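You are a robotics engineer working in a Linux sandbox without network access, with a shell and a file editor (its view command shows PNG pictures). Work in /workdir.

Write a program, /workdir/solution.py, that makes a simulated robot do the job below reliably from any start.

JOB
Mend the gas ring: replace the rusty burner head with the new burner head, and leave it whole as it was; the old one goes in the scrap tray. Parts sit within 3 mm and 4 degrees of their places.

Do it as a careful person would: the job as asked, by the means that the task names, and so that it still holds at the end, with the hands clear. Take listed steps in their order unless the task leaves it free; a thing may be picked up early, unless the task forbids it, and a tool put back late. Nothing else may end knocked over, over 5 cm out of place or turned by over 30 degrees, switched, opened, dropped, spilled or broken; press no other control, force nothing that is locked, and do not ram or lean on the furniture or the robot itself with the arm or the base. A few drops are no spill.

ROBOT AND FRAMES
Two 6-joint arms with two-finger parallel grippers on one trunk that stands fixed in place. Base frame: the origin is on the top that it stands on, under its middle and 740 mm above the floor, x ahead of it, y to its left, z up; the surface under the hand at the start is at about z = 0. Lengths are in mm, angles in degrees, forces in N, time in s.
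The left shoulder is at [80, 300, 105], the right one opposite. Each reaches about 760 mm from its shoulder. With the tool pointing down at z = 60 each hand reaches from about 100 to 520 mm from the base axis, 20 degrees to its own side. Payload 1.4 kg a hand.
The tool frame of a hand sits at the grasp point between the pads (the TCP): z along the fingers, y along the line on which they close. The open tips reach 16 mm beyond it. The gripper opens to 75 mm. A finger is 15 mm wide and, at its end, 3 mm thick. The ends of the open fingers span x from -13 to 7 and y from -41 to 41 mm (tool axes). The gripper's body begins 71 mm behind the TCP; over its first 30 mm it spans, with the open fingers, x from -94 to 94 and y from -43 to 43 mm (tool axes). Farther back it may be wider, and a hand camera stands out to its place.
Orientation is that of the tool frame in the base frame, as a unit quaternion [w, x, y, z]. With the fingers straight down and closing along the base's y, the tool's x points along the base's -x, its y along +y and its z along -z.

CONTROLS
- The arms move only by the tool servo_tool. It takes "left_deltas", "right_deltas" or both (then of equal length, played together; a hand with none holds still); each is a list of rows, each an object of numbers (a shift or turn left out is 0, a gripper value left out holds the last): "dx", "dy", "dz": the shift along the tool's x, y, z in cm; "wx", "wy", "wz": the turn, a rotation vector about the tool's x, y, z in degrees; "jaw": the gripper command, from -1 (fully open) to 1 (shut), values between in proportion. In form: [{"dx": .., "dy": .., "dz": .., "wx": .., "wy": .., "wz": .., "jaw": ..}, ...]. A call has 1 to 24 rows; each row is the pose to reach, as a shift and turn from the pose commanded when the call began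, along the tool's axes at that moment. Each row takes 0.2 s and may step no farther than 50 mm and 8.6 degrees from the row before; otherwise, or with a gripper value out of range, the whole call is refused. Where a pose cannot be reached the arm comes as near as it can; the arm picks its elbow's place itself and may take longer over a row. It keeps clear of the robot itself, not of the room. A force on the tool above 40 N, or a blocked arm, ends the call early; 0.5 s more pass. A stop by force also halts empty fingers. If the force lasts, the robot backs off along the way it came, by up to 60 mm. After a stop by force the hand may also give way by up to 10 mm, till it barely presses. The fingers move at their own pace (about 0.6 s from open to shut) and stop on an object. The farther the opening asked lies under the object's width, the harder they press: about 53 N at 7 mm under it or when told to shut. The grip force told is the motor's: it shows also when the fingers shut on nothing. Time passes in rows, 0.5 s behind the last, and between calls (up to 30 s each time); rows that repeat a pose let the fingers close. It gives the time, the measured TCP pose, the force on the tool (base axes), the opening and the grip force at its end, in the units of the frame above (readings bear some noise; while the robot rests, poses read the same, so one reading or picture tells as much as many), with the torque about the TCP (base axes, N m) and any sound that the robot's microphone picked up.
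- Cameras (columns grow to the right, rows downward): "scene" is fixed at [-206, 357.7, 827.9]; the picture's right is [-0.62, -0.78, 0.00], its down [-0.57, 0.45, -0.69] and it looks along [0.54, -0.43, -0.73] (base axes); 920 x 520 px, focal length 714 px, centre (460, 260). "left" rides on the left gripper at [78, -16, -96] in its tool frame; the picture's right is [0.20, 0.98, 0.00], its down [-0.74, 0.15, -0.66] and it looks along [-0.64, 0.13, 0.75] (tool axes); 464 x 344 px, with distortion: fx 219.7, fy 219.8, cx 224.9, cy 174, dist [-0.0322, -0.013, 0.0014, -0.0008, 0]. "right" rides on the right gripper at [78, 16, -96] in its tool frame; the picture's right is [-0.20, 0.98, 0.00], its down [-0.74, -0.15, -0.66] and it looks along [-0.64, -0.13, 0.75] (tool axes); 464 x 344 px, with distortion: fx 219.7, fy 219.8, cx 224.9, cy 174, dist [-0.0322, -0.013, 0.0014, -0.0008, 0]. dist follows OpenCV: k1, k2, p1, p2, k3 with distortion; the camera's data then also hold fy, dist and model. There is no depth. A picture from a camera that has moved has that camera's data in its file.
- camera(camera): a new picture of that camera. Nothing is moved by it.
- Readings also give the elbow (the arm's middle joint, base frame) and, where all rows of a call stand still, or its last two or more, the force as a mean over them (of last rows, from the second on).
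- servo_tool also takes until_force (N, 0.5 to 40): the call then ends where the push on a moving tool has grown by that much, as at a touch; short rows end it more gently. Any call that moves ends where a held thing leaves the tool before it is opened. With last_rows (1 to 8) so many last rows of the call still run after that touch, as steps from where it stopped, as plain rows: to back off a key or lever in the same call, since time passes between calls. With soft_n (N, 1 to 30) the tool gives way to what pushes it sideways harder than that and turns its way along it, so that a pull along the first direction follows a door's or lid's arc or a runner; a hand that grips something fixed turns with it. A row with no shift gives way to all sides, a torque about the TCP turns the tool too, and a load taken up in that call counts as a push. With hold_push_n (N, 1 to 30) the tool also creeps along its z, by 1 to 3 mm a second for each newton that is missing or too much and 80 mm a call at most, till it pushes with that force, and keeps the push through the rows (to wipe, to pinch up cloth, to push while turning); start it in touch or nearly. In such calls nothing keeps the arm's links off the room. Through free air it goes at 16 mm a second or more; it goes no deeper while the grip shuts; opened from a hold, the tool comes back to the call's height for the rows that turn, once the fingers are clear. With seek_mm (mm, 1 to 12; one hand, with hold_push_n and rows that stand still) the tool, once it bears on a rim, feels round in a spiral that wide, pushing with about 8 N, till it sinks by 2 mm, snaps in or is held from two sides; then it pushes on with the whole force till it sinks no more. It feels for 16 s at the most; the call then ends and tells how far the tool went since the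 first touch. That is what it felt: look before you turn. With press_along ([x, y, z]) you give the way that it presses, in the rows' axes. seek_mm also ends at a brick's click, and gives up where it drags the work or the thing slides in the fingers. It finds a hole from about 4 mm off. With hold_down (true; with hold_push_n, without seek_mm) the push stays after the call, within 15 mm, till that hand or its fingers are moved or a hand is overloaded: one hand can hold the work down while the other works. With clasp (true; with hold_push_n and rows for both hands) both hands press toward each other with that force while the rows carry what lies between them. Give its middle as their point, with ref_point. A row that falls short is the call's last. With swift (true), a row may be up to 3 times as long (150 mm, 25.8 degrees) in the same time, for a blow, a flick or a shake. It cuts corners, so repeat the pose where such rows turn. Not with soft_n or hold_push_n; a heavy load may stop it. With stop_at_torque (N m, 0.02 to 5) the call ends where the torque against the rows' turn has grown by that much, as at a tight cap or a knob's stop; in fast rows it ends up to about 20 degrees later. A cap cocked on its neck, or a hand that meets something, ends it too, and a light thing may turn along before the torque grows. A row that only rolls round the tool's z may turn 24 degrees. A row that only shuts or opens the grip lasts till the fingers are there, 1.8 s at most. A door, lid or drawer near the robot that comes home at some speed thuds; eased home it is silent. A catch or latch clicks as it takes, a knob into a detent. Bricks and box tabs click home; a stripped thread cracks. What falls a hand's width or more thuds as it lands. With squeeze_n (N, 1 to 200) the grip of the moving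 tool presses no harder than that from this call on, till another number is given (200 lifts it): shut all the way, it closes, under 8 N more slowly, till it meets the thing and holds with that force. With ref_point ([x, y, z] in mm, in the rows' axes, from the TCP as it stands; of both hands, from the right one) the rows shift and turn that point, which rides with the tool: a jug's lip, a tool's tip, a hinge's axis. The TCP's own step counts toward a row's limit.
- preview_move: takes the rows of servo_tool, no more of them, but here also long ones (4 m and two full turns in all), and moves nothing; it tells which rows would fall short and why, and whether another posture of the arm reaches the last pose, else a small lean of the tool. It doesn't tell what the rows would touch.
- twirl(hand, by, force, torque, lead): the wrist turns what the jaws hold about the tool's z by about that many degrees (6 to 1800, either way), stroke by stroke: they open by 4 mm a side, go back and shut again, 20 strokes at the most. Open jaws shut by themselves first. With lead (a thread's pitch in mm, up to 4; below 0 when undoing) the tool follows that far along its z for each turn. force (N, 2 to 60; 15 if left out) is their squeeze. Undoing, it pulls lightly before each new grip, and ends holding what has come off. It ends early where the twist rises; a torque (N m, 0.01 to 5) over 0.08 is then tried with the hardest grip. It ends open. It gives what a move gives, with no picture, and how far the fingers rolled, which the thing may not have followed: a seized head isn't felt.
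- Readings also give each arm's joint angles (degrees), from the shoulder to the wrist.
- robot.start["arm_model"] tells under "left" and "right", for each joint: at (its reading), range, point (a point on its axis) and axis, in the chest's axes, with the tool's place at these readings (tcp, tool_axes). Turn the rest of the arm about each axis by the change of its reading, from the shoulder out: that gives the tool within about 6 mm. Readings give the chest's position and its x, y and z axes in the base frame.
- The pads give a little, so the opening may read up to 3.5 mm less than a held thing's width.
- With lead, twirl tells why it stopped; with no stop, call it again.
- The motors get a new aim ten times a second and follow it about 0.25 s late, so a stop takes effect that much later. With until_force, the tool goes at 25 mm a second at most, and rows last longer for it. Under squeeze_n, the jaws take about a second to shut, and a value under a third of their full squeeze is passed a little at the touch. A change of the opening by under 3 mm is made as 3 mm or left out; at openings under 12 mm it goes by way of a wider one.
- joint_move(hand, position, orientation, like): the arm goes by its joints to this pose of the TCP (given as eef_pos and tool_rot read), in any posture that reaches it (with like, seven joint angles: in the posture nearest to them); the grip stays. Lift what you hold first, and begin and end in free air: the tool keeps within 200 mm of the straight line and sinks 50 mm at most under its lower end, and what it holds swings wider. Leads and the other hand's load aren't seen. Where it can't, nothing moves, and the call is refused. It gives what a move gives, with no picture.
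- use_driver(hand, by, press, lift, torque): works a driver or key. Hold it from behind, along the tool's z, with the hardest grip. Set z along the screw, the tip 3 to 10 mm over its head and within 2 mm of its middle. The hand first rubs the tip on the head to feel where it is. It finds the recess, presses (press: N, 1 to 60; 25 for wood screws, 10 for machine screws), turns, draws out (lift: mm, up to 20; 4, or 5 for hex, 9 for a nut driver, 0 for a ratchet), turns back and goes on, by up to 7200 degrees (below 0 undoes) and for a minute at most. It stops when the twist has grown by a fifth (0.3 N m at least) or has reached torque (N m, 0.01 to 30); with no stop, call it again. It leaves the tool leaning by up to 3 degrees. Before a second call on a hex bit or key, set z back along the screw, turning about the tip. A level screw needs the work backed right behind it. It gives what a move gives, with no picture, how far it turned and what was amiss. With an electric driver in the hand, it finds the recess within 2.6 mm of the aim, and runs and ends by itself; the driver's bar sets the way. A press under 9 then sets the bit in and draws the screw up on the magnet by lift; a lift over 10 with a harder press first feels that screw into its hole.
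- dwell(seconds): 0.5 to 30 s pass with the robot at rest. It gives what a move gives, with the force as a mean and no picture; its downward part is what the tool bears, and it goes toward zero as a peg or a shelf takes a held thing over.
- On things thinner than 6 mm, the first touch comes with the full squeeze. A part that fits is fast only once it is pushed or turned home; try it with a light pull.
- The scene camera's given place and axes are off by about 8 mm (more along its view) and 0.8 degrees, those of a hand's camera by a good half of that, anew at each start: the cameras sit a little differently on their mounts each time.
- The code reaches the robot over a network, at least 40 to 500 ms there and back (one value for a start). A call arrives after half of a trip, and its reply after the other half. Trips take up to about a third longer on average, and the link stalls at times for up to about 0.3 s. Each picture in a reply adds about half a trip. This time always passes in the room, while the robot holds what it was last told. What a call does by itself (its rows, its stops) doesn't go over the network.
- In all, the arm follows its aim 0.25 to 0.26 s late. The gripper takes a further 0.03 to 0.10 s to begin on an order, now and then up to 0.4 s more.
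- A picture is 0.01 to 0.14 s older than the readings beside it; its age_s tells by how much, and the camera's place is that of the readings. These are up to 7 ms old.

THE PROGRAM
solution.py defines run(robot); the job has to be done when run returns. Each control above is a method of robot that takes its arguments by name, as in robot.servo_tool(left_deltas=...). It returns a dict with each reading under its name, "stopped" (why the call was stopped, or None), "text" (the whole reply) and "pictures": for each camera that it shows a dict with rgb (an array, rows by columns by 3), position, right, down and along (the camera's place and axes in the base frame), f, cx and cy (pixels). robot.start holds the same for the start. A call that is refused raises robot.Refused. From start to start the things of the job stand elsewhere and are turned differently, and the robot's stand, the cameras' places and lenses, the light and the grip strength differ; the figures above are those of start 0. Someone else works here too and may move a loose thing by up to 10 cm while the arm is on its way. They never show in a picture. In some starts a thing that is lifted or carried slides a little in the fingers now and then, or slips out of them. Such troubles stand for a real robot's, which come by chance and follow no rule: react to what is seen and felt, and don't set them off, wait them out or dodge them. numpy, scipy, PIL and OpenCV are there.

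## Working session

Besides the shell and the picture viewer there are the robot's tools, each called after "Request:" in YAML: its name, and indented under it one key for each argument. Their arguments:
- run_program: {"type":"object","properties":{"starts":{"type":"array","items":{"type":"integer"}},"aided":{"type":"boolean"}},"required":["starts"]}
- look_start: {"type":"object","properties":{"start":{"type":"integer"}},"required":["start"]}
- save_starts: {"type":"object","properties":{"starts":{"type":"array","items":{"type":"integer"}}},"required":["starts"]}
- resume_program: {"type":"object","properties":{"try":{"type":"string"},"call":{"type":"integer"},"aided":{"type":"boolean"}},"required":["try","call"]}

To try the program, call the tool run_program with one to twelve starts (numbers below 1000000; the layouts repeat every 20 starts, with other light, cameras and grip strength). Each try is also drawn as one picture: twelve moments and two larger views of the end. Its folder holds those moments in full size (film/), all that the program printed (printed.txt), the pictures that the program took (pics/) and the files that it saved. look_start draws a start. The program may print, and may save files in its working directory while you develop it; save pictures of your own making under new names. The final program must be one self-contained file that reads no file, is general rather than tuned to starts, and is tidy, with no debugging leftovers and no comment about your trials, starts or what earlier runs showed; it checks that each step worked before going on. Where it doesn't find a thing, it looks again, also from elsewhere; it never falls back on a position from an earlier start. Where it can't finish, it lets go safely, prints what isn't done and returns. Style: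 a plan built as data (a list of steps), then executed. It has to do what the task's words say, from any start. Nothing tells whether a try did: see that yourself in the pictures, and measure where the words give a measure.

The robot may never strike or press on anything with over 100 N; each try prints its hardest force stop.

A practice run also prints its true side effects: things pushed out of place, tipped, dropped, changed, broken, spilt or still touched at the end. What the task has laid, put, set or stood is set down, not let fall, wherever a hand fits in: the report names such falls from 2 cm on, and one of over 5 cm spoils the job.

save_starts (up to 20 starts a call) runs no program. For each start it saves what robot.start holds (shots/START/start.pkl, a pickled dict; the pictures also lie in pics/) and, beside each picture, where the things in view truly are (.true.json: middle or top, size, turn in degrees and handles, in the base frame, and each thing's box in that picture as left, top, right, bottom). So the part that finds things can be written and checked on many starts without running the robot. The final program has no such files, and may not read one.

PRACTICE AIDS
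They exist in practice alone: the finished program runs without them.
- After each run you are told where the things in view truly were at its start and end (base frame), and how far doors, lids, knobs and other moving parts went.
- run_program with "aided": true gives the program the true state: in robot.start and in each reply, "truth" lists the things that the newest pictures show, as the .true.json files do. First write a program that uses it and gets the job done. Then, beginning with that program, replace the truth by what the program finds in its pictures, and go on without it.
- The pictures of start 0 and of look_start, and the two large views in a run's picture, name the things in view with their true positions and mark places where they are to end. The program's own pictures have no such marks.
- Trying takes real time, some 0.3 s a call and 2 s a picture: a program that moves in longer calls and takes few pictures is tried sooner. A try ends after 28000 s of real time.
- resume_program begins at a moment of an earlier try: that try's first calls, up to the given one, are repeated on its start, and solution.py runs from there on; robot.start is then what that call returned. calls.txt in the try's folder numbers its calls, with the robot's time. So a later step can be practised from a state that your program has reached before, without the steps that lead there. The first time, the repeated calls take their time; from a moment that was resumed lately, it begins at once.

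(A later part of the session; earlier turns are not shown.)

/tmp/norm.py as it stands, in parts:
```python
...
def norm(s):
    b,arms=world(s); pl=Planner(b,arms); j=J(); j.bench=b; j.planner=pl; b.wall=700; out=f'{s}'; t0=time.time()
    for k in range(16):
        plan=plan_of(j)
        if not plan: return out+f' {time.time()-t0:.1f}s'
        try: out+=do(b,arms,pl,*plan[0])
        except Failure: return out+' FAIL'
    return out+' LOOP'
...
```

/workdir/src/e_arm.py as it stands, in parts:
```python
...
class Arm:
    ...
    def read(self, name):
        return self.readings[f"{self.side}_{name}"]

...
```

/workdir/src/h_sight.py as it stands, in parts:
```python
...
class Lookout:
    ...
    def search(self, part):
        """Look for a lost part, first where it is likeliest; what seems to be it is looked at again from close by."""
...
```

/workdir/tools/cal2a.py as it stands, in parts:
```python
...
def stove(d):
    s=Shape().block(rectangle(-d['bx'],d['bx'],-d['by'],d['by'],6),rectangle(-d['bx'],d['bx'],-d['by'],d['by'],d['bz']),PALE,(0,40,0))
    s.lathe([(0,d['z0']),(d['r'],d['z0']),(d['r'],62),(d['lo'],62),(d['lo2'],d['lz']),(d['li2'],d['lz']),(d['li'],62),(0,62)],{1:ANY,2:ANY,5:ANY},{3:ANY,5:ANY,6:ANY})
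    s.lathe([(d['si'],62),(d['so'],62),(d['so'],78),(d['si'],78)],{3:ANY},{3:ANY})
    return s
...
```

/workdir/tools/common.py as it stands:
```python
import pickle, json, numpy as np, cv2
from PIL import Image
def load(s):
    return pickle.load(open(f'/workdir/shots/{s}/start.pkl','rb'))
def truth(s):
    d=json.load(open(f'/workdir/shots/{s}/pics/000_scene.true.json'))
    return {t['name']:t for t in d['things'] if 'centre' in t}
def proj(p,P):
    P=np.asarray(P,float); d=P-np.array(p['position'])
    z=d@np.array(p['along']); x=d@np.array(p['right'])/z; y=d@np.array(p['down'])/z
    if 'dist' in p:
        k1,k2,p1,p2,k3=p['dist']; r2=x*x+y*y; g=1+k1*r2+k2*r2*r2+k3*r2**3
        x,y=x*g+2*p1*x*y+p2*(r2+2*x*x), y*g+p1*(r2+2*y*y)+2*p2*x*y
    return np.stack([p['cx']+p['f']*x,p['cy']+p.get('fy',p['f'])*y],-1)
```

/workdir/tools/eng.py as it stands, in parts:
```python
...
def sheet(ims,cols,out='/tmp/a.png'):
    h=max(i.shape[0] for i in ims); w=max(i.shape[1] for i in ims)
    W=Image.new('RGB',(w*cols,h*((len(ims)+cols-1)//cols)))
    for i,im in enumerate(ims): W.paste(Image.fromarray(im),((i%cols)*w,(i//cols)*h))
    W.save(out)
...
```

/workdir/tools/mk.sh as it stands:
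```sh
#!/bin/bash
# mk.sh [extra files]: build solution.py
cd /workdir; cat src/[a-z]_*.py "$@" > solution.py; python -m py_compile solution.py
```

```bash
cd /workdir/tools; export OMP_NUM_THREADS=1 OPENBLAS_NUM_THREADS=1; python - <<'E'
from eng import *
L=lambda r,n:np.array(Image.open(f'/workdir/runs/{r}/pics/{n}.png').convert('RGB'))
g=lambda im:(255*(im/255.)**0.7).astype(np.uint8)
a=[g(L('031_start120',n)) for n in ('014_left','133_left','136_left','141_left')]
b=[g(L('031_start123',n)) for n in ('078_right','084_right','094_left','097_left')]
c=[g(L('031_start123',n)) for n in ('103_right','110_right','111_right','119_right')]
sheet(a+b+c,4)
E
sed -n 70,125p ../runs/031_start123/calls.txt | awk '{printf "%s:%s:%s ",$1,$2,substr($4,1,1)}'
```

```text
70:115.9:s 71:117.2:s 72:118.6:s 73:124.2:s 74:125.0:s 75:129.2:s 76:129.3:c 77:141.3:s 78:141.5:c 79:157.6:s 80:158.8:s 81:164.3:s 82:165.5:s 83:165.7:c 84:167.4:s 85:168.6:s 86:169.5:s 87:170.3:s 88:171.2:s 89:171.4:c 90:171.7:c 91:174.1:s 92:174.9:s 93:175.8:s 94:177.3:s 95:178.3:s 96:179.7:s 97:179.9:c 98:181.0:s 99:186.6:s 100:188.7:s 101:188.8:c 102:191.3:s 103:192.2:s 104:193.1:s 105:194.0:s 106:195.6:s 107:196.5:s 108:197.4:s 109:198.3:s 110:199.2:s 111:200.3:s 112:201.6:s 113:202.4:s 114:203.5:s 115:205.2:s 116:206.4:s 117:206.6:c 118:208.1:s 119:209.6:s 120:215.1:s 121:217.0:s 122:217.2:c 123:218.5:s 124:219.9:s 125:220.8:s 
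```

View /tmp/a.png

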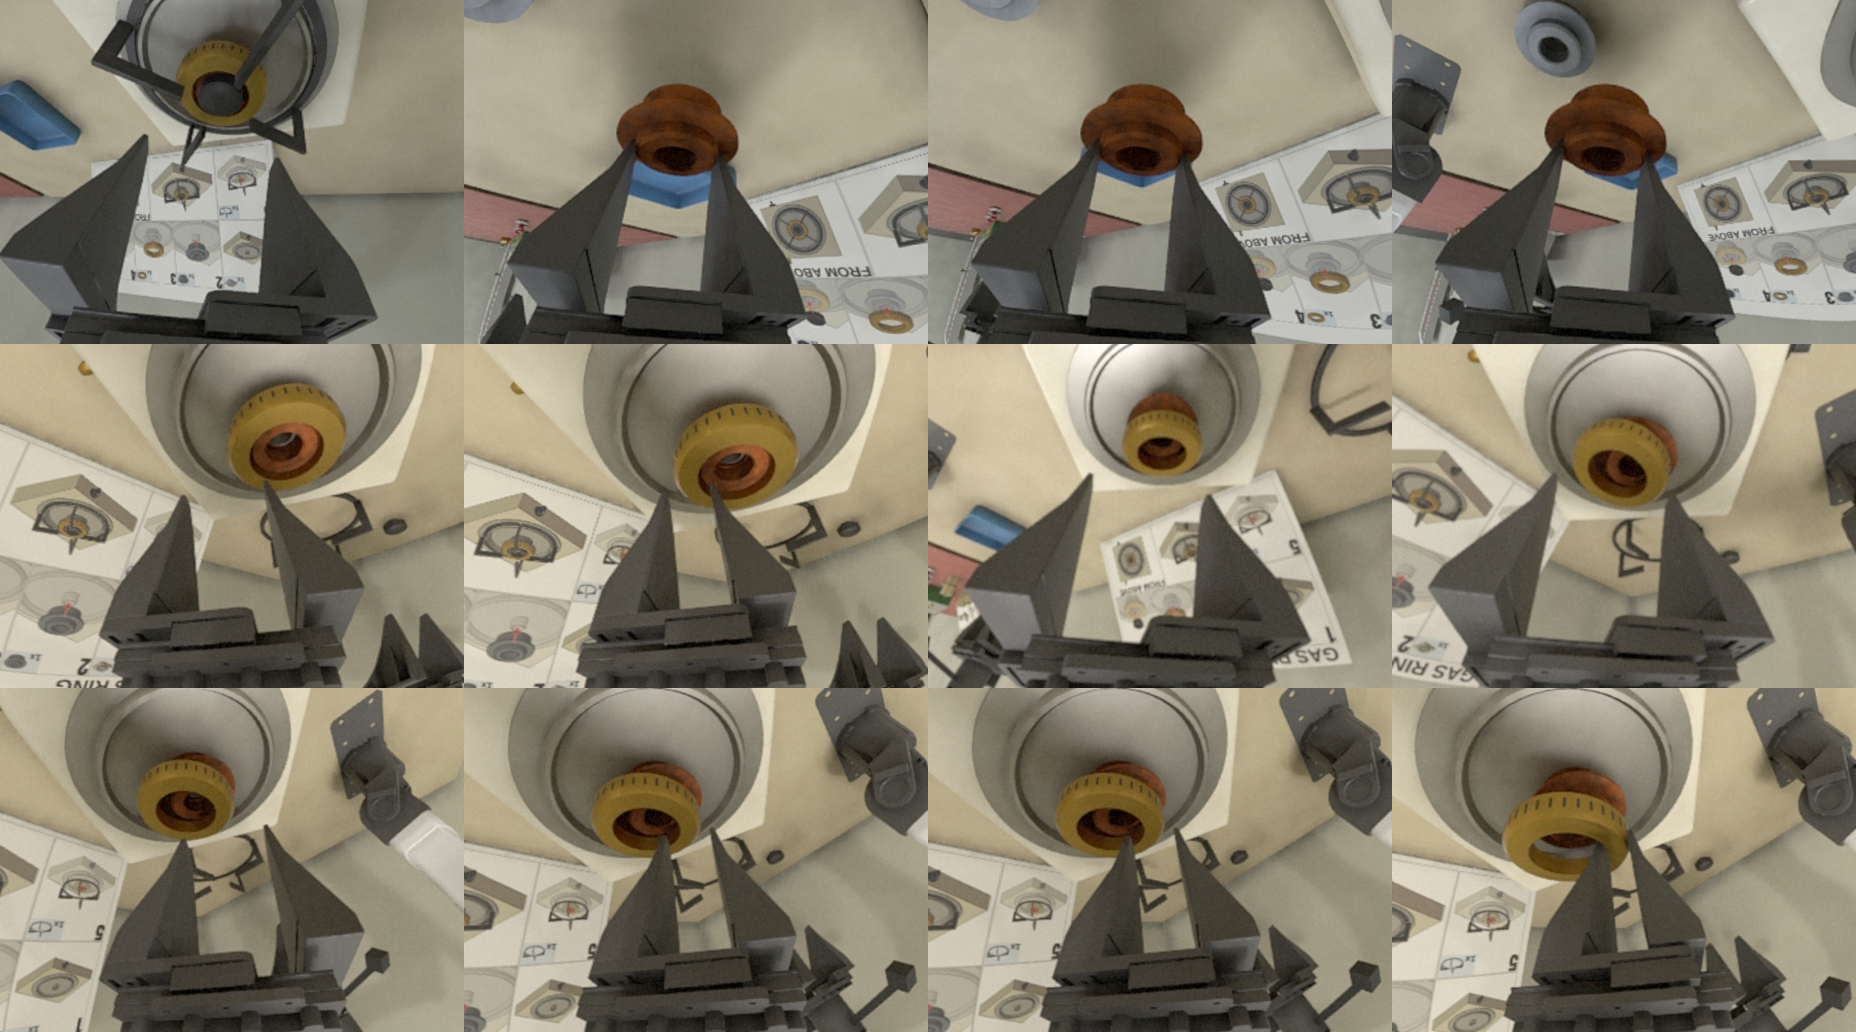

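```bash
cd /workdir; sed -n 56,78p runs/031_start123/calls.txt | tr '\n' ';'; echo; python - <<'E'
import json
for n in ('078_right','084_right'):
    j=json.load(open(f'/workdir/runs/031_start123/pics/{n}.json')); print(n,{k:j[k] for k in j if k in('position','along','age_s','clock')})
E
cat > solution.py <<'E'
def run(robot):
    s=robot.start
    print({k:s[k] for k in s if k in('clock','stopped') or k.startswith('right_') and k.split('_')[1] in('eef','force','finger','grip')})
E
```

```text
56 96.0 s servo_tool;57 96.2 s camera;58 98.2 s servo_tool;59 99.8 s servo_tool;60 101.1 s servo_tool;61 106.6 s servo_tool;62 107.9 s servo_tool;63 108.0 s camera;64 109.6 s servo_tool;65 110.9 s servo_tool;66 111.7 s servo_tool;67 112.6 s servo_tool;68 112.8 s camera;69 114.5 s servo_tool;70 115.9 s servo_tool;71 117.2 s servo_tool;72 118.6 s servo_tool;73 124.2 s servo_tool;74 125.0 s servo_tool;75 129.2 s servo_tool;76 129.3 s camera;77 141.3 s servo_tool;78 141.5 s camera;
078_right {'position': [189.7, -2.0, 217.3], 'along': [0.652, 0.5289, -0.5433], 'age_s': 0.023}
084_right {'position': [184.7, 1.2, 199.0], 'along': [0.6304, 0.5588, -0.5389], 'age_s': 0.033}
```

Request:
resume_program:
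  try: "031_start123"
  call: 69
  aided: true

```text
start 123: the program ran to its end; ended at 115 s after 0 calls; force stops 0; side effects: ring head old is still touched; picture: runs/033_start123/film.png
truly, at the start (base frame, mm): gas ring middle [254.0, 80.0, 39.0], turned -123.0 degrees; new burner head middle [320.0, -236.0, 17.0], turned 112.0 degrees; flame ring middle [244.0, 87.0, 94.0], turned -123.0 degrees; burner cap middle [244.0, 87.0, 99.0], turned -123.0 degrees; pan support middle [244.0, 87.0, 93.0], turned -123.0 degrees; rusty burner head middle [244.0, 87.0, 79.0], turned -123.0 degrees; scrap tray top [239.0, -415.0, 4.0], turned -91.0 degrees; scrap tray middle [239.0, -415.0, 16.0], turned -91.0 degrees; leaflet middle [537.0, -48.0, 133.0], turned -91.0 degrees; gas ring knob middle [112.0, 100.0, 34.0], turned to 0.0 degrees (shut 0.0, open 90.0)
truly, at the end (base frame, mm): gas ring middle [254.0, 80.0, 39.0], turned -123.0 degrees; new burner head middle [320.0, -236.0, 17.0], turned 112.0 degrees; flame ring middle [244.0, 87.0, 94.0], turned -123.0 degrees; burner cap middle [276.0, 452.0, 11.0], turned -59.0 degrees; pan support middle [372.0, 322.0, 31.0], turned -47.0 degrees; rusty burner head middle [244.0, 87.0, 79.0], turned -123.0 degrees; scrap tray top [239.0, -415.0, 4.0], turned -91.0 degrees; gas ring knob middle [112.0, 100.0, 34.0], turned to 0.0 degrees (shut 0.0, open 90.0); leaflet middle [537.0, -48.0, 133.0], turned -91.0 degrees
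truly, parts that move: gas ring knob turns from 0 (shut) to 90 (open) degrees: 0 at the start, 0 to 0 on the way, 0 at the end
{'stopped': None, 'clock': 114.5, 'right_eef_pos': [263.0, 69.8, 119.0], 'right_force': [0.5, 0.2, 2.2], 'right_finger_gap': 28.2, 'right_grip_force': 0.2}
```

Request:
resume_program:
  try: "031_start123"
  call: 70
  aided: true

```text
start 123: the program ran to its end; ended at 116 s after 0 calls; force stops 0; side effects: none; picture: runs/034_start123/film.png
truly, at the start (base frame, mm): gas ring middle [254.0, 80.0, 39.0], turned -123.0 degrees; new burner head middle [320.0, -236.0, 17.0], turned 112.0 degrees; flame ring middle [244.0, 87.0, 94.0], turned -123.0 degrees; burner cap middle [244.0, 87.0, 99.0], turned -123.0 degrees; pan support middle [244.0, 87.0, 93.0], turned -123.0 degrees; rusty burner head middle [244.0, 87.0, 79.0], turned -123.0 degrees; scrap tray top [239.0, -415.0, 4.0], turned -91.0 degrees; scrap tray middle [239.0, -415.0, 16.0], turned -91.0 degrees; leaflet middle [537.0, -48.0, 133.0], turned -91.0 degrees; gas ring knob middle [112.0, 100.0, 34.0], turned to 0.0 degrees (shut 0.0, open 90.0)
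truly, at the end (base frame, mm): gas ring middle [254.0, 80.0, 39.0], turned -123.0 degrees; new burner head middle [320.0, -236.0, 17.0], turned 112.0 degrees; flame ring middle [254.0, 80.0, 98.0], turned -123.0 degrees; burner cap middle [276.0, 452.0, 11.0], turned -59.0 degrees; pan support middle [372.0, 322.0, 31.0], turned -47.0 degrees; rusty burner head middle [244.0, 87.0, 79.0], turned -124.0 degrees; scrap tray top [239.0, -415.0, 4.0], turned -91.0 degrees; gas ring knob middle [112.0, 100.0, 34.0], turned to 0.0 degrees (shut 0.0, open 90.0); leaflet middle [537.0, -48.0, 133.0], turned -91.0 degrees
truly, parts that move: gas ring knob turns from 0 (shut) to 90 (open) degrees: 0 at the start, 0 to 0 on the way, 0 at the end
{'stopped': 'stopped in row 2 (right hand): the held thing left the tool; the commanded pose is now the measured one', 'clock': 115.9, 'right_eef_pos': [264.2, 68.4, 124.8], 'right_force': [0.3, -0.6, 0.3], 'right_finger_gap': 0.0, 'right_grip_force': 43.2}
```

```bash
cd /workdir; tools/mk.sh; md5sum solution.py; cd tools; export OMP_NUM_THREADS=1 OPENBLAS_NUM_THREADS=1; cat > /tmp/bias.py <<'E'
import re,glob,numpy as np
np.set_printoptions(precision=1,suppress=True,linewidth=200)
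V=lambda s:np.array(s.split(),float)
rows={}
for f in sorted(glob.glob('/workdir/runs/0[23][0-9]_*/log.txt')):
    if f[14:17] not in('020','021','028','029','030','032'): continue
    L=open(f).read().split('\n'); stove=hand=None
    for l in L:
        m=re.search(r'recognise (\w+) .*gas ring => True Fit\S+ \S+ \S+ \[([^]]*)\] yaw(\S+)',l)
        if m: hand,stove=m[1],(V(m[2]),float(m[3]))
        m=re.search(r'judge (.*?) +=> None seated \[([^]]*)\]',l)
        if m and stove:
            r=V(m[2])[:2]; a=np.radians(stove[1]); w=np.array([[np.cos(a),-np.sin(a)],[np.sin(a),np.cos(a)]])@r
            d=stove[0][:2]-[60,300 if hand=='left' else -300]; d/=np.linalg.norm(d)
            rows.setdefault((m[1],hand),[]).append([*w,w@d,w@[-d[1],d[0]],np.linalg.norm(w)])
for k,v in sorted(rows.items()): v=np.array(v); print(k,len(v),'mean xy/radial/tang/norm',v.mean(0),'sd',v.std(0),'max',v[:,4].max().round(1))
E
python /tmp/bias.py; cat ../exp/play.py | head -30
```

```text
ca070f4cfa3ed218be61daab402d0eed  solution.py
('burner cap', 'left') 48 mean xy/radial/tang/norm [ 0.2 -0.1  0.2 -0.   0.9] sd [0.6 0.7 0.7 0.6 0.5] max 1.8
('burner cap', 'right') 4 mean xy/radial/tang/norm [-0.1  0.4  0.3  0.3  1. ] sd [0.5 0.9 0.9 0.5 0.5] max 1.6
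('flame ring', 'left') 46 mean xy/radial/tang/norm [-0.2 -0.  -0.2 -0.2  0.8] sd [0.6 0.6 0.4 0.7 0.4] max 1.7
('flame ring', 'right') 6 mean xy/radial/tang/norm [ 0.  -0.2 -0.2 -0.1  1. ] sd [0.7 0.8 0.5 1.  0.4] max 1.8
('new burner head', 'left') 31 mean xy/radial/tang/norm [-0.  -0.3  0.1 -0.2  0.7] sd [0.4 0.5 0.5 0.5 0.3] max 1.4
('new burner head', 'right') 21 mean xy/radial/tang/norm [-0.2 -0.4 -0.5  0.   0.8] sd [0.7 0.4 0.4 0.7 0.4] max 1.8
('pan support', 'left') 51 mean xy/radial/tang/norm [ 0.2 -0.4  0.4 -0.2  1. ] sd [0.8 0.6 0.7 0.7 0.5] max 2.5
('pan support', 'right') 1 mean xy/radial/tang/norm [0.  0.3 0.2 0.1 0.3] sd [0. 0. 0. 0. 0.] max 0.3
('rusty burner head', 'left') 1 mean xy/radial/tang/norm [-0.3 -0.4 -0.  -0.5  0.5] sd [0. 0. 0. 0. 0.] max 0.5


def execute(job):
    job.get_bearings(); b=job.bench
    for name in ('pan support',):
        part=b.things[name]
        for ang in (0,180,90,270,-45,135):
            try:
                arm,grip=job.line_up(part,None)
                goal=part.pose@grip; arm.move(goal,pace=4); arm.settle(goal,1.6,3); arm.jaws(0)
                p0=arm.pose()
                arm.move(shifted(p0,toward(ang)*15),pace=1.5)
                moved=arm.pose()[:3,3]-p0[:3,3]; F=arm.read('force')
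                arm.move(arm.pose(),pace=2)
                arm.jaws(arm.read('finger_gap')+8); arm.jaws(part.opening)
                arm.move(job.backed_off(part,arm.pose(),15),pace=8); arm.jaws(70)
                pic=arm.snap(); job.recognise(arm,pic,b.stove)
                fit=job.fit_near(arm,pic,part,b.target(part,b.stove),8,(4,2,2.5))
                d=(arm.camera()@fit.pose)[:3,3]-b.target(part,b.stove)[:3,3]
                T={t['name']:t['centre'] for t in REC[0].truth if 'centre' in t}
                print(name[:5],ang,'hand',moved,'F',F,'seen',d,'true',T.get(name),T.get('gas ring'))
            except Failure as e: print(e)
        pass
    return []
```

```bash
cd /workdir && md5sum solution.py && wc -l solution.py && grep -n -i -E "dbg|debug|truth|open\(|imwrite|pickle|trial|earlier run" solution.py | head -30; python3 -m py_compile solution.py && echo compiled
```

```text
ca070f4cfa3ed218be61daab402d0eed  solution.py
1825 solution.py
compiled
```

```bash
cd /workdir && sed -n 1,80p solution.py && echo ... && tail -n 130 solution.py
```

```text
"""Mend the gas ring: the rusty burner head goes in the scrap tray, and the new one takes its place.

The plan (make_plan) is a list of steps, each a part and the place that it goes to: pan support, burner cap and
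flame ring to the table, the rusty head to the tray, then the new head and those three onto the gas ring.
Things are found by fitting their edges to the pictures, which also corrects the arms' readings. Each step is
checked by sight, and the plan is then made anew, so a part that has slipped is looked for and taken up again.

Lengths are in mm and angles in degrees. A pose is a 4 x 4 matrix, in the base frame unless told otherwise.
"""
from collections import Counter, namedtuple
from contextlib import suppress
from dataclasses import dataclass
from functools import cache
from itertools import islice, product

import cv2
import numpy as np
from scipy.linalg import block_diag
from scipy.spatial.transform import Rotation

# ---------------------------------------------------------------- geometry

UP = np.array([0.0, 0.0, 1.0])


def frame(position=(0, 0, 0), rotation=None):
    pose = np.eye(4)
    pose[:3, 3] = position
    if rotation is not None:
        pose[:3, :3] = rotation
    return pose


def turn(vector):
    """Rotation matrix of a rotation vector in degrees."""
    return Rotation.from_rotvec(vector, degrees=True).as_matrix()


def turn_of(rotation):
    return Rotation.from_matrix(rotation).as_rotvec(degrees=True)


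def upright(position, yaw=0.0):
    return frame(position, turn(UP * yaw))


def stood(pose, height=0.0):
    """A pose, set upright on a floor of that height."""
    return upright([*pose[:2, 3], height], yaw_of(pose))


def inverse(pose):
    return frame(-pose[:3, :3].T @ pose[:3, 3], pose[:3, :3].T)


def apply(pose, points):
    return np.asarray(points, float) @ pose[:3, :3].T + pose[:3, 3]


def nudge(step):
    """Pose of a six-vector: shift in mm, then turn in degrees."""
    return frame(step[:3], turn(step[3:]))


def nudge_of(pose):
    return np.r_[pose[:3, 3], turn_of(pose[:3, :3])]


def shifted(pose, shift):
    return frame(pose[:3, 3] + shift, pose[:3, :3])


def unit(vectors):
    vectors = np.asarray(vectors, float)
    return vectors / np.maximum(np.linalg.norm(vectors, axis=-1, keepdims=True), 1e-9)


def heading(vector):
    return float(np.degrees(np.arctan2(vector[1], vector[0])))

...
            self.bench.lose(part, arm.pose() @ arm.held)
        else:
            arm.jaws(arm.read("finger_gap") + 6)
            arm.settle(arm.pose() @ frame(-8 * UP), 3)
        arm.jaws(part.opening)
        arm.move(self.backed_off(part, arm.pose(), 15), pace=8)

    def put(self, leg):
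        """Set a held part down where a leg ends, and see that it is there."""
        arm, part = leg.arm, leg.arm.load
        aims = {None: self.aim_at_table, self.bench.tray: self.aim_at_tray, self.bench.stove: self.aim_at_stove}
        target = aims[leg.place](arm, leg.target)
        above = self.lower(arm, target)
        if above > (min(part.entry - 2, 8) if leg.place is self.bench.stove else 10):
            arm.move(shifted(arm.pose(), UP * (part.entry + 8)), pace=6)
            if leg.place is None:
                self.bench.bar(part.middle(target), part.radius)
            raise Failure(f"the {part.name} did not go down to its place")
        if not arm.has_load():
            raise Failure(f"the {part.name} has left the fingers")
        part.pose = shifted(target, UP * above)
        self.let_go(arm)
        self.check(arm, part, leg.place)

    def check(self, arm, part, place):
        """See that a part is as it was put, and on the gas ring that the others still are."""
        arm.jaws(70)
        bench, picture, expected = self.bench, arm.snap(), {part: part.pose}
        if place is bench.stove:
            self.recognise(arm, picture, place)
            expected = {other: bench.target(other, place) for other in [*bench.stack, part]}
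            bench.note(part, expected[part])
        for other, pose in expected.items():
            fit = self.fit_near(arm, picture, other, pose, 8, (4, 2, 6 if other.fallen and tilt_of(pose) > 45 else 2.5))
            if other is part and fit.score > FOUND and (place or self.either_way_up(arm, picture, part, fit) is fit):
                bench.judge(part, arm.camera(), fit.pose)
            elif other is part or fit.count > 60 and fit.score < 0.3:
                bench.lose(other, pose)
        if place is bench.tray:
            self.look_at(arm, place)

    def carry(self, part, place):
        """Move a part one leg of its way to a thing or (None) to a free place on the table."""
        if part.fallen:
            self.gauge_side(part)
        leg = self.planner.onward(self.pick(part, place), place)
        self.put(leg)
        part.stopovers += leg.place is not place

    def recover(self):
        """Set down what is still held, and find what is lost."""
        for arm in self.arms:
            if arm.has_load():
                self.put(self.planner.onward(arm, None))
            elif arm.load:
                self.let_go(arm, lost=True)
        for part in self.bench.parts:
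            if part.lost:
                self.search(part)
            if self.bench.is_at(part, None) and not (part.doubt or any(self.planner.all_takes(part, self.arms))):
                part.fallen = True    # only a hand that leans as for a fallen part can get at it

    def withdraw(self, arm):
        """Take a hand away; what it still holds is set down right where it is."""
        if arm.has_load():
            pose = arm.pose() @ arm.held
            points = apply(pose, arm.load.hull)
            self.lower(arm, shifted(pose, UP * (self.bench.floor(points, 3, [arm.load]) - points[:, 2]).max()))
        if arm.load:
            self.let_go(arm, lost=True)
        self.rest(arm)


# ---------------------------------------------------------------- the plan

WHOLE = ("new burner head", "flame ring", "burner cap", "pan support")    # the mended gas ring, from below
SCRAP = "rusty burner head"
PATIENCE = 10                                                             # tries for one and the same step or trouble

Step = namedtuple("Step", "part place")    # a place of None is a free one on the table


def make_plan(job):
    """The steps that are left, as the parts now stand."""
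    bench = job.bench
    whole, scrap = [bench.things[name] for name in WHOLE], bench.things[SCRAP]
    good = max(count for count in range(len(whole) + 1) if bench.stack[:count] == whole[:count])
    to_scrap = [] if bench.is_at(scrap, bench.tray) else [scrap]
    to_stand = sorted((part for part in whole + to_scrap if part.fallen), key=lambda part: -part.middle(part.pose)[2])
    to_take_off = [part for part in reversed(bench.stack[good:]) if part is not scrap]
    steps = [
        *(Step(part, None) for part in to_stand + to_take_off),
        *(Step(part, bench.tray) for part in to_scrap),
        *(Step(part, bench.stove) for part in whole[good:]),
    ]
    blocker = steps and job.planner.blocker(steps[0].part)
    return [Step(blocker, None), *steps] if blocker else steps


def execute(job):
    """Work off the plan, which is brought up to date after each carry; returns the steps that are left."""
    plan, tries = None, Counter()
    while max(tries.values(), default=0) < PATIENCE:
        try:
            if plan is None:
                job.get_bearings()
            job.recover()
            plan = make_plan(job)
            if not plan:
                break
            tries[plan[0]] += 1
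            job.carry(*plan[0])
        except Failure as trouble:
            print(f"Trouble: {trouble}.")
            tries[str(trouble)] += 2
    return plan


def run(robot):
    job = Job(robot)
    left = execute(job)
    for arm in job.arms:
        try:
            job.withdraw(arm)
        except Failure as trouble:
            print(f"Not done: the {arm.side} hand may not be clear, as {trouble}.")
    if left is None:
        print("Not done: the whole job, as its things were not found.")
    for part, place in left or ():
        print(f"Not done: the {part.name} is still to go to the {place.name if place else 'table'}.")
```

Request:
run_program:
  starts: [128,129,130,131,132,133,134,135,136,137,138,139]

```text
start 128: the program ran to its end; ended at 333 s after 237 calls; force stops 0; side effects: none; picture: runs/035_start128/film.png
truly, at the start (base frame, mm): gas ring middle [264.0, 9.0, 39.0], turned -47.0 degrees; new burner head middle [470.0, -277.0, 17.0], turned -75.0 degrees; flame ring middle [255.0, 1.0, 94.0], turned -47.0 degrees; burner cap middle [255.0, 1.0, 99.0], turned -47.0 degrees; pan support middle [255.0, 1.0, 93.0], turned -47.0 degrees; rusty burner head middle [255.0, 1.0, 79.0], turned -47.0 degrees; scrap tray middle [520.0, -412.0, 16.0], turned -88.0 degrees; gas ring knob middle [209.0, -123.0, 34.0], turned to 0.0 degrees (shut 0.0, open 90.0); leaflet middle [589.0, 74.0, 133.0], turned -84.0 degrees
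truly, at the end (base frame, mm): gas ring middle [264.0, 9.0, 39.0], turned -47.0 degrees; new burner head middle [256.0, 1.0, 79.0], turned -20.0 degrees; flame ring middle [256.0, 1.0, 94.0], turned -44.0 degrees; burner cap middle [256.0, 0.0, 99.0], turned -45.0 degrees; pan support middle [254.0, 1.0, 93.0], turned -48.0 degrees; rusty burner head middle [518.0, -414.0, 21.0], turned -120.0 degrees; scrap tray top [520.0, -412.0, 4.0], turned -88.0 degrees; scrap tray middle [520.0, -412.0, 16.0], turned -88.0 degrees; gas ring knob middle [209.0, -123.0, 34.0], turned to 0.0 degrees (shut 0.0, open 90.0); leaflet middle [589.0, 74.0, 133.0], turned -84.0 degrees
truly, parts that move: gas ring knob turns from 0 (shut) to 90 (open) degrees: 0 at the start, 0 to 0 on the way, 0 at the end

start 129: the program ran to its end; ended at 299 s after 234 calls; force stops 0; side effects: none; picture: runs/035_start129/film.png
truly, at the start (base frame, mm): gas ring middle [264.0, 97.0, 39.0], turned -107.0 degrees; new burner head middle [343.0, -162.0, 17.0], turned 147.0 degrees; flame ring middle [252.0, 100.0, 94.0], turned -107.0 degrees; burner cap middle [252.0, 100.0, 99.0], turned -107.0 degrees; pan support middle [252.0, 100.0, 93.0], turned -107.0 degrees; rusty burner head middle [252.0, 100.0, 79.0], turned -107.0 degrees; scrap tray top [373.0, -311.0, 4.0], turned -92.0 degrees; scrap tray middle [373.0, -311.0, 16.0], turned -92.0 degrees; gas ring knob middle [122.0, 76.0, 34.0], turned to 0.0 degrees (shut 0.0, open 90.0); leaflet middle [608.0, 0.0, 133.0], turned -85.0 degrees
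truly, at the end (base frame, mm): gas ring middle [264.0, 97.0, 39.0], turned -107.0 degrees; new burner head middle [253.0, 101.0, 79.0], turned -141.0 degrees; flame ring middle [252.0, 100.0, 94.0], turned -111.0 degrees; burner cap middle [253.0, 101.0, 99.0], turned -106.0 degrees; pan support middle [254.0, 99.0, 93.0], turned -106.0 degrees; rusty burner head middle [376.0, -313.0, 21.0], turned -176.0 degrees; scrap tray top [373.0, -311.0, 4.0], turned -92.0 degrees; scrap tray middle [373.0, -311.0, 16.0], turned -92.0 degrees; gas ring knob middle [122.0, 76.0, 34.0], turned to 0.0 degrees (shut 0.0, open 90.0)
truly, parts that move: gas ring knob turns from 0 (shut) to 90 (open) degrees: 0 at the start, 0 to 0 on the way, 0 at the end

start 130: the program ran to its end; ended at 347 s after 264 calls; force stops 0; side effects: none; picture: runs/035_start130/film.png
truly, at the start (base frame, mm): gas ring middle [381.0, 97.0, 39.0], turned -88.0 degrees; new burner head middle [136.0, 3.0, 17.0], turned 54.0 degrees; flame ring middle [369.0, 97.0, 94.0], turned -88.0 degrees; burner cap middle [369.0, 97.0, 99.0], turned -88.0 degrees; pan support middle [369.0, 97.0, 93.0], turned -88.0 degrees; rusty burner head middle [369.0, 97.0, 79.0], turned -88.0 degrees; scrap tray top [416.0, -308.0, 4.0], turned 82.0 degrees; scrap tray middle [416.0, -308.0, 16.0], turned 82.0 degrees; gas ring knob middle [253.0, 32.0, 34.0], turned to 0.0 degrees (shut 0.0, open 90.0); leaflet middle [630.0, 34.0, 133.0], turned -88.0 degrees
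truly, at the end (base frame, mm): gas ring middle [381.0, 97.0, 39.0], turned -88.0 degrees; new burner head middle [368.0, 96.0, 79.0], turned 146.0 degrees; flame ring middle [367.0, 97.0, 94.0], turned -82.0 degrees; burner cap middle [368.0, 97.0, 99.0], turned -89.0 degrees; pan support middle [369.0, 96.0, 93.0], turned -87.0 degrees; rusty burner head middle [417.0, -310.0, 21.0], turned -168.0 degrees; scrap tray top [416.0, -308.0, 4.0], turned 82.0 degrees; scrap tray middle [416.0, -308.0, 16.0], turned 82.0 degrees; gas ring knob middle [253.0, 32.0, 34.0], turned to 0.0 degrees (shut 0.0, open 90.0)
truly, parts that move: gas ring knob turns from 0 (shut) to 90 (open) degrees: 0 at the start, 0 to 0 on the way, 0 at the end

start 131: the program ran to its end; ended at 324 s after 247 calls; force stops 0; side effects: none; picture: runs/035_start131/film.png
truly, at the start (base frame, mm): gas ring middle [297.0, 107.0, 39.0], turned -31.0 degrees; new burner head middle [161.0, -125.0, 17.0], turned -87.0 degrees; flame ring middle [291.0, 97.0, 94.0], turned -31.0 degrees; burner cap middle [291.0, 97.0, 99.0], turned -31.0 degrees; pan support middle [291.0, 97.0, 93.0], turned -31.0 degrees; rusty burner head middle [291.0, 97.0, 79.0], turned -31.0 degrees; scrap tray top [434.0, -329.0, 4.0], turned -104.0 degrees; scrap tray middle [434.0, -329.0, 16.0], turned -104.0 degrees; gas ring knob middle [282.0, -35.0, 34.0], turned to 0.0 degrees (shut 0.0, open 90.0); leaflet middle [608.0, -2.0, 133.0], turned -81.0 degrees
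truly, at the end (base frame, mm): gas ring middle [297.0, 107.0, 39.0], turned -31.0 degrees; new burner head middle [292.0, 97.0, 79.0], turned -72.0 degrees; flame ring middle [291.0, 97.0, 94.0], turned -39.0 degrees; burner cap middle [292.0, 96.0, 99.0], turned -29.0 degrees; pan support middle [291.0, 97.0, 93.0], turned -31.0 degrees; rusty burner head middle [435.0, -331.0, 21.0], turned -96.0 degrees; scrap tray top [434.0, -329.0, 4.0], turned -104.0 degrees; scrap tray middle [434.0, -329.0, 16.0], turned -104.0 degrees; gas ring knob middle [282.0, -35.0, 34.0], turned to 0.0 degrees (shut 0.0, open 90.0)
truly, parts that move: gas ring knob turns from 0 (shut) to 90 (open) degrees: 0 at the start, 0 to 0 on the way, 0 at the end

start 132: the program ran to its end; ended at 360 s after 248 calls; force stops 0; side effects: none; picture: runs/035_start132/film.png
truly, at the start (base frame, mm): gas ring middle [314.0, 215.0, 39.0], turned -113.0 degrees; new burner head middle [379.0, -14.0, 17.0], turned -79.0 degrees; flame ring middle [303.0, 219.0, 94.0], turned -113.0 degrees; burner cap middle [303.0, 219.0, 99.0], turned -113.0 degrees; pan support middle [303.0, 219.0, 93.0], turned -113.0 degrees; rusty burner head middle [303.0, 219.0, 79.0], turned -113.0 degrees; scrap tray middle [247.0, -238.0, 16.0], turned -58.0 degrees; gas ring knob middle [171.0, 210.0, 34.0], turned to 0.0 degrees (shut 0.0, open 90.0); leaflet middle [586.0, 100.0, 133.0], turned -90.0 degrees
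truly, at the end (base frame, mm): gas ring middle [314.0, 215.0, 39.0], turned -113.0 degrees; new burner head middle [304.0, 219.0, 79.0], turned -52.0 degrees; flame ring middle [305.0, 219.0, 94.0], turned -121.0 degrees; burner cap middle [304.0, 219.0, 99.0], turned -115.0 degrees; pan support middle [304.0, 220.0, 93.0], turned -113.0 degrees; rusty burner head middle [247.0, -240.0, 21.0], turned 114.0 degrees; scrap tray middle [247.0, -238.0, 16.0], turned -58.0 degrees; gas ring knob middle [171.0, 210.0, 34.0], turned to 0.0 degrees (shut 0.0, open 90.0); leaflet middle [586.0, 100.0, 133.0], turned -90.0 degrees
truly, parts that move: gas ring knob turns from 0 (shut) to 90 (open) degrees: 0 at the start, 0 to 0 on the way, 0 at the end

start 133: the program ran to its end; ended at 367 s after 233 calls; force stops 0; side effects: none; picture: runs/035_start133/film.png
truly, at the start (base frame, mm): gas ring middle [321.0, 112.0, 39.0], turned -76.0 degrees; new burner head middle [290.0, -115.0, 17.0], turned -176.0 degrees; flame ring middle [309.0, 109.0, 94.0], turned -76.0 degrees; burner cap middle [309.0, 109.0, 99.0], turned -76.0 degrees; pan support middle [309.0, 109.0, 93.0], turned -76.0 degrees; rusty burner head middle [309.0, 109.0, 79.0], turned -76.0 degrees; scrap tray top [488.0, -207.0, 4.0], turned -95.0 degrees; scrap tray middle [488.0, -207.0, 16.0], turned -95.0 degrees; leaflet middle [637.0, 97.0, 133.0], turned -91.0 degrees; gas ring knob middle [209.0, 21.0, 34.0], turned to 0.0 degrees (shut 0.0, open 90.0)
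truly, at the end (base frame, mm): gas ring middle [321.0, 112.0, 39.0], turned -76.0 degrees; new burner head middle [310.0, 109.0, 79.0], turned -70.0 degrees; flame ring middle [309.0, 108.0, 94.0], turned -79.0 degrees; burner cap middle [309.0, 109.0, 99.0], turned -75.0 degrees; pan support middle [310.0, 107.0, 93.0], turned -76.0 degrees; rusty burner head middle [491.0, -210.0, 21.0], turned -124.0 degrees; scrap tray top [488.0, -207.0, 4.0], turned -95.0 degrees; scrap tray middle [488.0, -207.0, 16.0], turned -95.0 degrees; gas ring knob middle [209.0, 21.0, 34.0], turned to 0.0 degrees (shut 0.0, open 90.0); leaflet middle [637.0, 97.0, 133.0], turned -91.0 degrees
truly, parts that move: gas ring knob turns from 0 (shut) to 90 (open) degrees: 0 at the start, 0 to 0 on the way, 0 at the end

start 134: the program ran to its end; ended at 372 s after 239 calls; force stops 0; side effects: none; picture: runs/035_start134/film.png
truly, at the start (base frame, mm): gas ring middle [314.0, 94.0, 39.0], turned -68.0 degrees; new burner head middle [446.0, -156.0, 17.0], turned -106.0 degrees; flame ring middle [303.0, 89.0, 94.0], turned -68.0 degrees; burner cap middle [303.0, 89.0, 99.0], turned -68.0 degrees; pan support middle [303.0, 89.0, 93.0], turned -68.0 degrees; rusty burner head middle [303.0, 89.0, 79.0], turned -68.0 degrees; scrap tray top [439.0, -290.0, 4.0], turned -82.0 degrees; scrap tray middle [439.0, -290.0, 16.0], turned -82.0 degrees; leaflet middle [589.0, 129.0, 133.0], turned -89.0 degrees; gas ring knob middle [215.0, -10.0, 34.0], turned to 0.0 degrees (shut 0.0, open 90.0)
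truly, at the end (base frame, mm): gas ring middle [314.0, 94.0, 39.0], turned -68.0 degrees; new burner head middle [303.0, 90.0, 79.0], turned -69.0 degrees; flame ring middle [302.0, 90.0, 94.0], turned -59.0 degrees; burner cap middle [302.0, 89.0, 99.0], turned -68.0 degrees; pan support middle [303.0, 88.0, 93.0], turned -68.0 degrees; rusty burner head middle [443.0, -290.0, 21.0], turned -122.0 degrees; scrap tray top [439.0, -290.0, 4.0], turned -82.0 degrees; scrap tray middle [439.0, -290.0, 16.0], turned -82.0 degrees; leaflet middle [589.0, 129.0, 133.0], turned -89.0 degrees; gas ring knob middle [215.0, -10.0, 34.0], turned to 0.0 degrees (shut 0.0, open 90.0)
truly, parts that move: gas ring knob turns from 0 (shut) to 90 (open) degrees: 0 at the start, 0 to 0 on the way, 0 at the end

start 135: the program ran to its end; ended at 446 s after 285 calls; force stops 0; side effects: none; picture: runs/035_start135/film.png
truly, at the start (base frame, mm): gas ring middle [280.0, 262.0, 39.0], turned -73.0 degrees; new burner head middle [110.0, -14.0, 17.0], turned -32.0 degrees; flame ring middle [268.0, 258.0, 94.0], turned -73.0 degrees; burner cap middle [268.0, 258.0, 99.0], turned -73.0 degrees; pan support middle [269.0, 257.0, 93.0], turned -70.0 degrees; rusty burner head middle [268.0, 258.0, 79.0], turned -73.0 degrees; scrap tray top [467.0, -214.0, 4.0], turned -59.0 degrees; scrap tray middle [467.0, -214.0, 16.0], turned -59.0 degrees; leaflet middle [567.0, 113.0, 133.0], turned -94.0 degrees; gas ring knob middle [173.0, 166.0, 34.0], turned to 0.0 degrees (shut 0.0, open 90.0)
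truly, at the end (base frame, mm): gas ring middle [280.0, 262.0, 39.0], turned -73.0 degrees; new burner head middle [269.0, 259.0, 79.0], turned 78.0 degrees; flame ring middle [268.0, 259.0, 94.0], turned -82.0 degrees; burner cap middle [268.0, 258.0, 99.0], turned -75.0 degrees; pan support middle [268.0, 259.0, 93.0], turned -73.0 degrees; rusty burner head middle [466.0, -212.0, 21.0], turned -172.0 degrees; scrap tray top [467.0, -214.0, 4.0], turned -59.0 degrees; gas ring knob middle [173.0, 166.0, 34.0], turned to 0.0 degrees (shut 0.0, open 90.0); scrap tray middle [467.0, -214.0, 16.0], turned -59.0 degrees; leaflet middle [567.0, 113.0, 133.0], turned -94.0 degrees; bamboo tube middle [332.0, -760.0, 35.0], turned -120.0 degrees; tube lid middle [242.0, -750.0, 15.0], turned 90.0 degrees; bamboo tube middle [422.0, -760.0, 35.0], turned -170.0 degrees
truly, parts that move: gas ring knob turns from 0 (shut) to 90 (open) degrees: 0 at the start, 0 to 0 on the way, 0 at the end
Trouble: the left arm was stopped: stopped in row 6 (left hand): the held thing left the tool; the commanded pose is now the measured one.

start 136: the program ran to its end; ended at 308 s after 240 calls; force stops 0; side effects: none; picture: runs/035_start136/film.png
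truly, at the start (base frame, mm): gas ring middle [288.0, 107.0, 39.0], turned -51.0 degrees; new burner head middle [335.0, -157.0, 17.0], turned 150.0 degrees; flame ring middle [278.0, 99.0, 94.0], turned -51.0 degrees; burner cap middle [278.0, 99.0, 99.0], turned -51.0 degrees; pan support middle [278.0, 99.0, 93.0], turned -51.0 degrees; rusty burner head middle [278.0, 99.0, 79.0], turned -51.0 degrees; scrap tray top [507.0, -285.0, 4.0], turned -110.0 degrees; scrap tray middle [507.0, -285.0, 16.0], turned -110.0 degrees; leaflet middle [594.0, 132.0, 133.0], turned -92.0 degrees; gas ring knob middle [225.0, -22.0, 34.0], turned to 0.0 degrees (shut 0.0, open 90.0)
truly, at the end (base frame, mm): gas ring middle [288.0, 107.0, 39.0], turned -51.0 degrees; new burner head middle [278.0, 99.0, 79.0], turned -177.0 degrees; flame ring middle [278.0, 100.0, 94.0], turned -57.0 degrees; burner cap middle [278.0, 99.0, 99.0], turned -51.0 degrees; pan support middle [278.0, 98.0, 93.0], turned -51.0 degrees; rusty burner head middle [510.0, -283.0, 21.0], turned -112.0 degrees; scrap tray top [507.0, -285.0, 4.0], turned -110.0 degrees; scrap tray middle [507.0, -285.0, 16.0], turned -110.0 degrees; gas ring knob middle [225.0, -22.0, 34.0], turned to 0.0 degrees (shut 0.0, open 90.0); leaflet middle [594.0, 132.0, 133.0], turned -92.0 degrees
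truly, parts that move: gas ring knob turns from 0 (shut) to 90 (open) degrees: 0 at the start, 0 to 0 on the way, 0 at the end

start 137: the program ran to its end; ended at 519 s after 298 calls; force stops 0; side effects: none; picture: runs/035_start137/film.png
truly, at the start (base frame, mm): gas ring middle [308.0, 106.0, 39.0], turned -113.0 degrees; new burner head middle [197.0, -130.0, 17.0], turned 26.0 degrees; flame ring middle [297.0, 111.0, 94.0], turned -113.0 degrees; burner cap middle [297.0, 111.0, 99.0], turned -113.0 degrees; pan support middle [297.0, 111.0, 93.0], turned -113.0 degrees; rusty burner head middle [297.0, 111.0, 79.0], turned -113.0 degrees; scrap tray top [433.0, -260.0, 4.0], turned -100.0 degrees; scrap tray middle [433.0, -260.0, 16.0], turned -100.0 degrees; leaflet middle [622.0, 229.0, 133.0], turned -88.0 degrees; gas ring knob middle [165.0, 101.0, 34.0], turned to 0.0 degrees (shut 0.0, open 90.0)
truly, at the end (base frame, mm): gas ring middle [308.0, 106.0, 39.0], turned -113.0 degrees; new burner head middle [298.0, 110.0, 79.0], turned 93.0 degrees; flame ring middle [298.0, 109.0, 94.0], turned -137.0 degrees; burner cap middle [298.0, 110.0, 99.0], turned -114.0 degrees; pan support middle [299.0, 109.0, 93.0], turned -112.0 degrees; rusty burner head middle [436.0, -264.0, 21.0], turned -168.0 degrees; scrap tray top [433.0, -260.0, 4.0], turned -100.0 degrees; scrap tray middle [433.0, -260.0, 16.0], turned -100.0 degrees; gas ring knob middle [165.0, 101.0, 34.0], turned to 0.0 degrees (shut 0.0, open 90.0); leaflet middle [622.0, 229.0, 133.0], turned -88.0 degrees; tube lid middle [292.0, -750.0, 15.0], turned 90.0 degrees; bamboo tube middle [382.0, -760.0, 35.0], turned -120.0 degrees; bamboo tube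 middle [472.0, -760.0, 35.0], turned -170.0 degrees
truly, parts that move: gas ring knob turns from 0 (shut) to 90 (open) degrees: 0 at the start, 0 to 0 on the way, 0 at the end
Trouble: the left arm was stopped: stopped in row 13 (left hand): the held thing left the tool; the commanded pose is now the measured one.
Trouble: the left arm was stopped: stopped in row 12 (left hand): the held thing left the tool; the commanded pose is now the measured one.

start 138: the program ran to its end; ended at 372 s after 237 calls; force stops 0; side effects: none; picture: runs/035_start138/film.png
truly, at the start (base frame, mm): gas ring middle [247.0, 17.0, 39.0], turned -110.0 degrees; new burner head middle [279.0, -221.0, 17.0], turned -133.0 degrees; flame ring middle [236.0, 21.0, 94.0], turned -110.0 degrees; burner cap middle [236.0, 21.0, 99.0], turned -110.0 degrees; pan support middle [236.0, 21.0, 93.0], turned -110.0 degrees; rusty burner head middle [236.0, 21.0, 79.0], turned -110.0 degrees; scrap tray top [481.0, -292.0, 4.0], turned -116.0 degrees; scrap tray middle [481.0, -292.0, 16.0], turned -116.0 degrees; leaflet middle [612.0, 151.0, 133.0], turned -95.0 degrees; gas ring knob middle [104.0, 6.0, 34.0], turned to 0.0 degrees (shut 0.0, open 90.0)
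truly, at the end (base frame, mm): gas ring middle [247.0, 17.0, 39.0], turned -110.0 degrees; new burner head middle [236.0, 22.0, 79.0], turned -67.0 degrees; flame ring middle [235.0, 21.0, 94.0], turned -103.0 degrees; burner cap middle [236.0, 21.0, 99.0], turned -111.0 degrees; pan support middle [236.0, 21.0, 93.0], turned -110.0 degrees; rusty burner head middle [481.0, -295.0, 21.0], turned -165.0 degrees; scrap tray top [481.0, -292.0, 4.0], turned -116.0 degrees; scrap tray middle [481.0, -292.0, 16.0], turned -116.0 degrees; leaflet middle [612.0, 151.0, 133.0], turned -95.0 degrees; gas ring knob middle [104.0, 6.0, 34.0], turned to 0.0 degrees (shut 0.0, open 90.0)
truly, parts that move: gas ring knob turns from 0 (shut) to 90 (open) degrees: 0 at the start, 0 to 0 on the way, 0 at the end

start 139: the program ran to its end; ended at 545 s after 321 calls; force stops 0; side effects: none; picture: runs/035_start139/film.png
truly, at the start (base frame, mm): gas ring middle [299.0, 166.0, 39.0], turned -98.0 degrees; new burner head middle [165.0, -25.0, 17.0], turned 176.0 degrees; flame ring middle [288.0, 167.0, 94.0], turned -98.0 degrees; burner cap middle [288.0, 167.0, 99.0], turned -98.0 degrees; pan support middle [288.0, 167.0, 93.0], turned -98.0 degrees; rusty burner head middle [288.0, 167.0, 79.0], turned -98.0 degrees; scrap tray top [319.0, -248.0, 4.0], turned -80.0 degrees; scrap tray middle [319.0, -248.0, 16.0], turned -80.0 degrees; leaflet middle [609.0, 80.0, 133.0], turned -89.0 degrees; gas ring knob middle [162.0, 125.0, 34.0], turned to 0.0 degrees (shut 0.0, open 90.0)
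truly, at the end (base frame, mm): gas ring middle [299.0, 166.0, 39.0], turned -98.0 degrees; new burner head middle [288.0, 167.0, 79.0], turned -103.0 degrees; flame ring middle [288.0, 167.0, 94.0], turned 14.0 degrees; burner cap middle [288.0, 166.0, 99.0], turned -104.0 degrees; pan support middle [288.0, 166.0, 93.0], turned -99.0 degrees; rusty burner head middle [321.0, -252.0, 21.0], turned 141.0 degrees; scrap tray top [319.0, -248.0, 4.0], turned -80.0 degrees; scrap tray middle [319.0, -248.0, 16.0], turned -80.0 degrees; gas ring knob middle [162.0, 125.0, 34.0], turned to 0.0 degrees (shut 0.0, open 90.0); tube lid middle [292.0, -750.0, 15.0], turned 90.0 degrees; bamboo tube middle [382.0, -760.0, 35.0], turned -120.0 degrees; bamboo tube middle [472.0, -760.0, 35.0], turned -170.0 degrees
truly, parts that move: gas ring knob turns from 0 (shut) to 90 (open) degrees: 0 at the start, 0 to 0 on the way, 0 at the end
Trouble: the left arm was stopped: stopped in row 21 (left hand): the held thing left the tool; the commanded pose is now the measured one.
```

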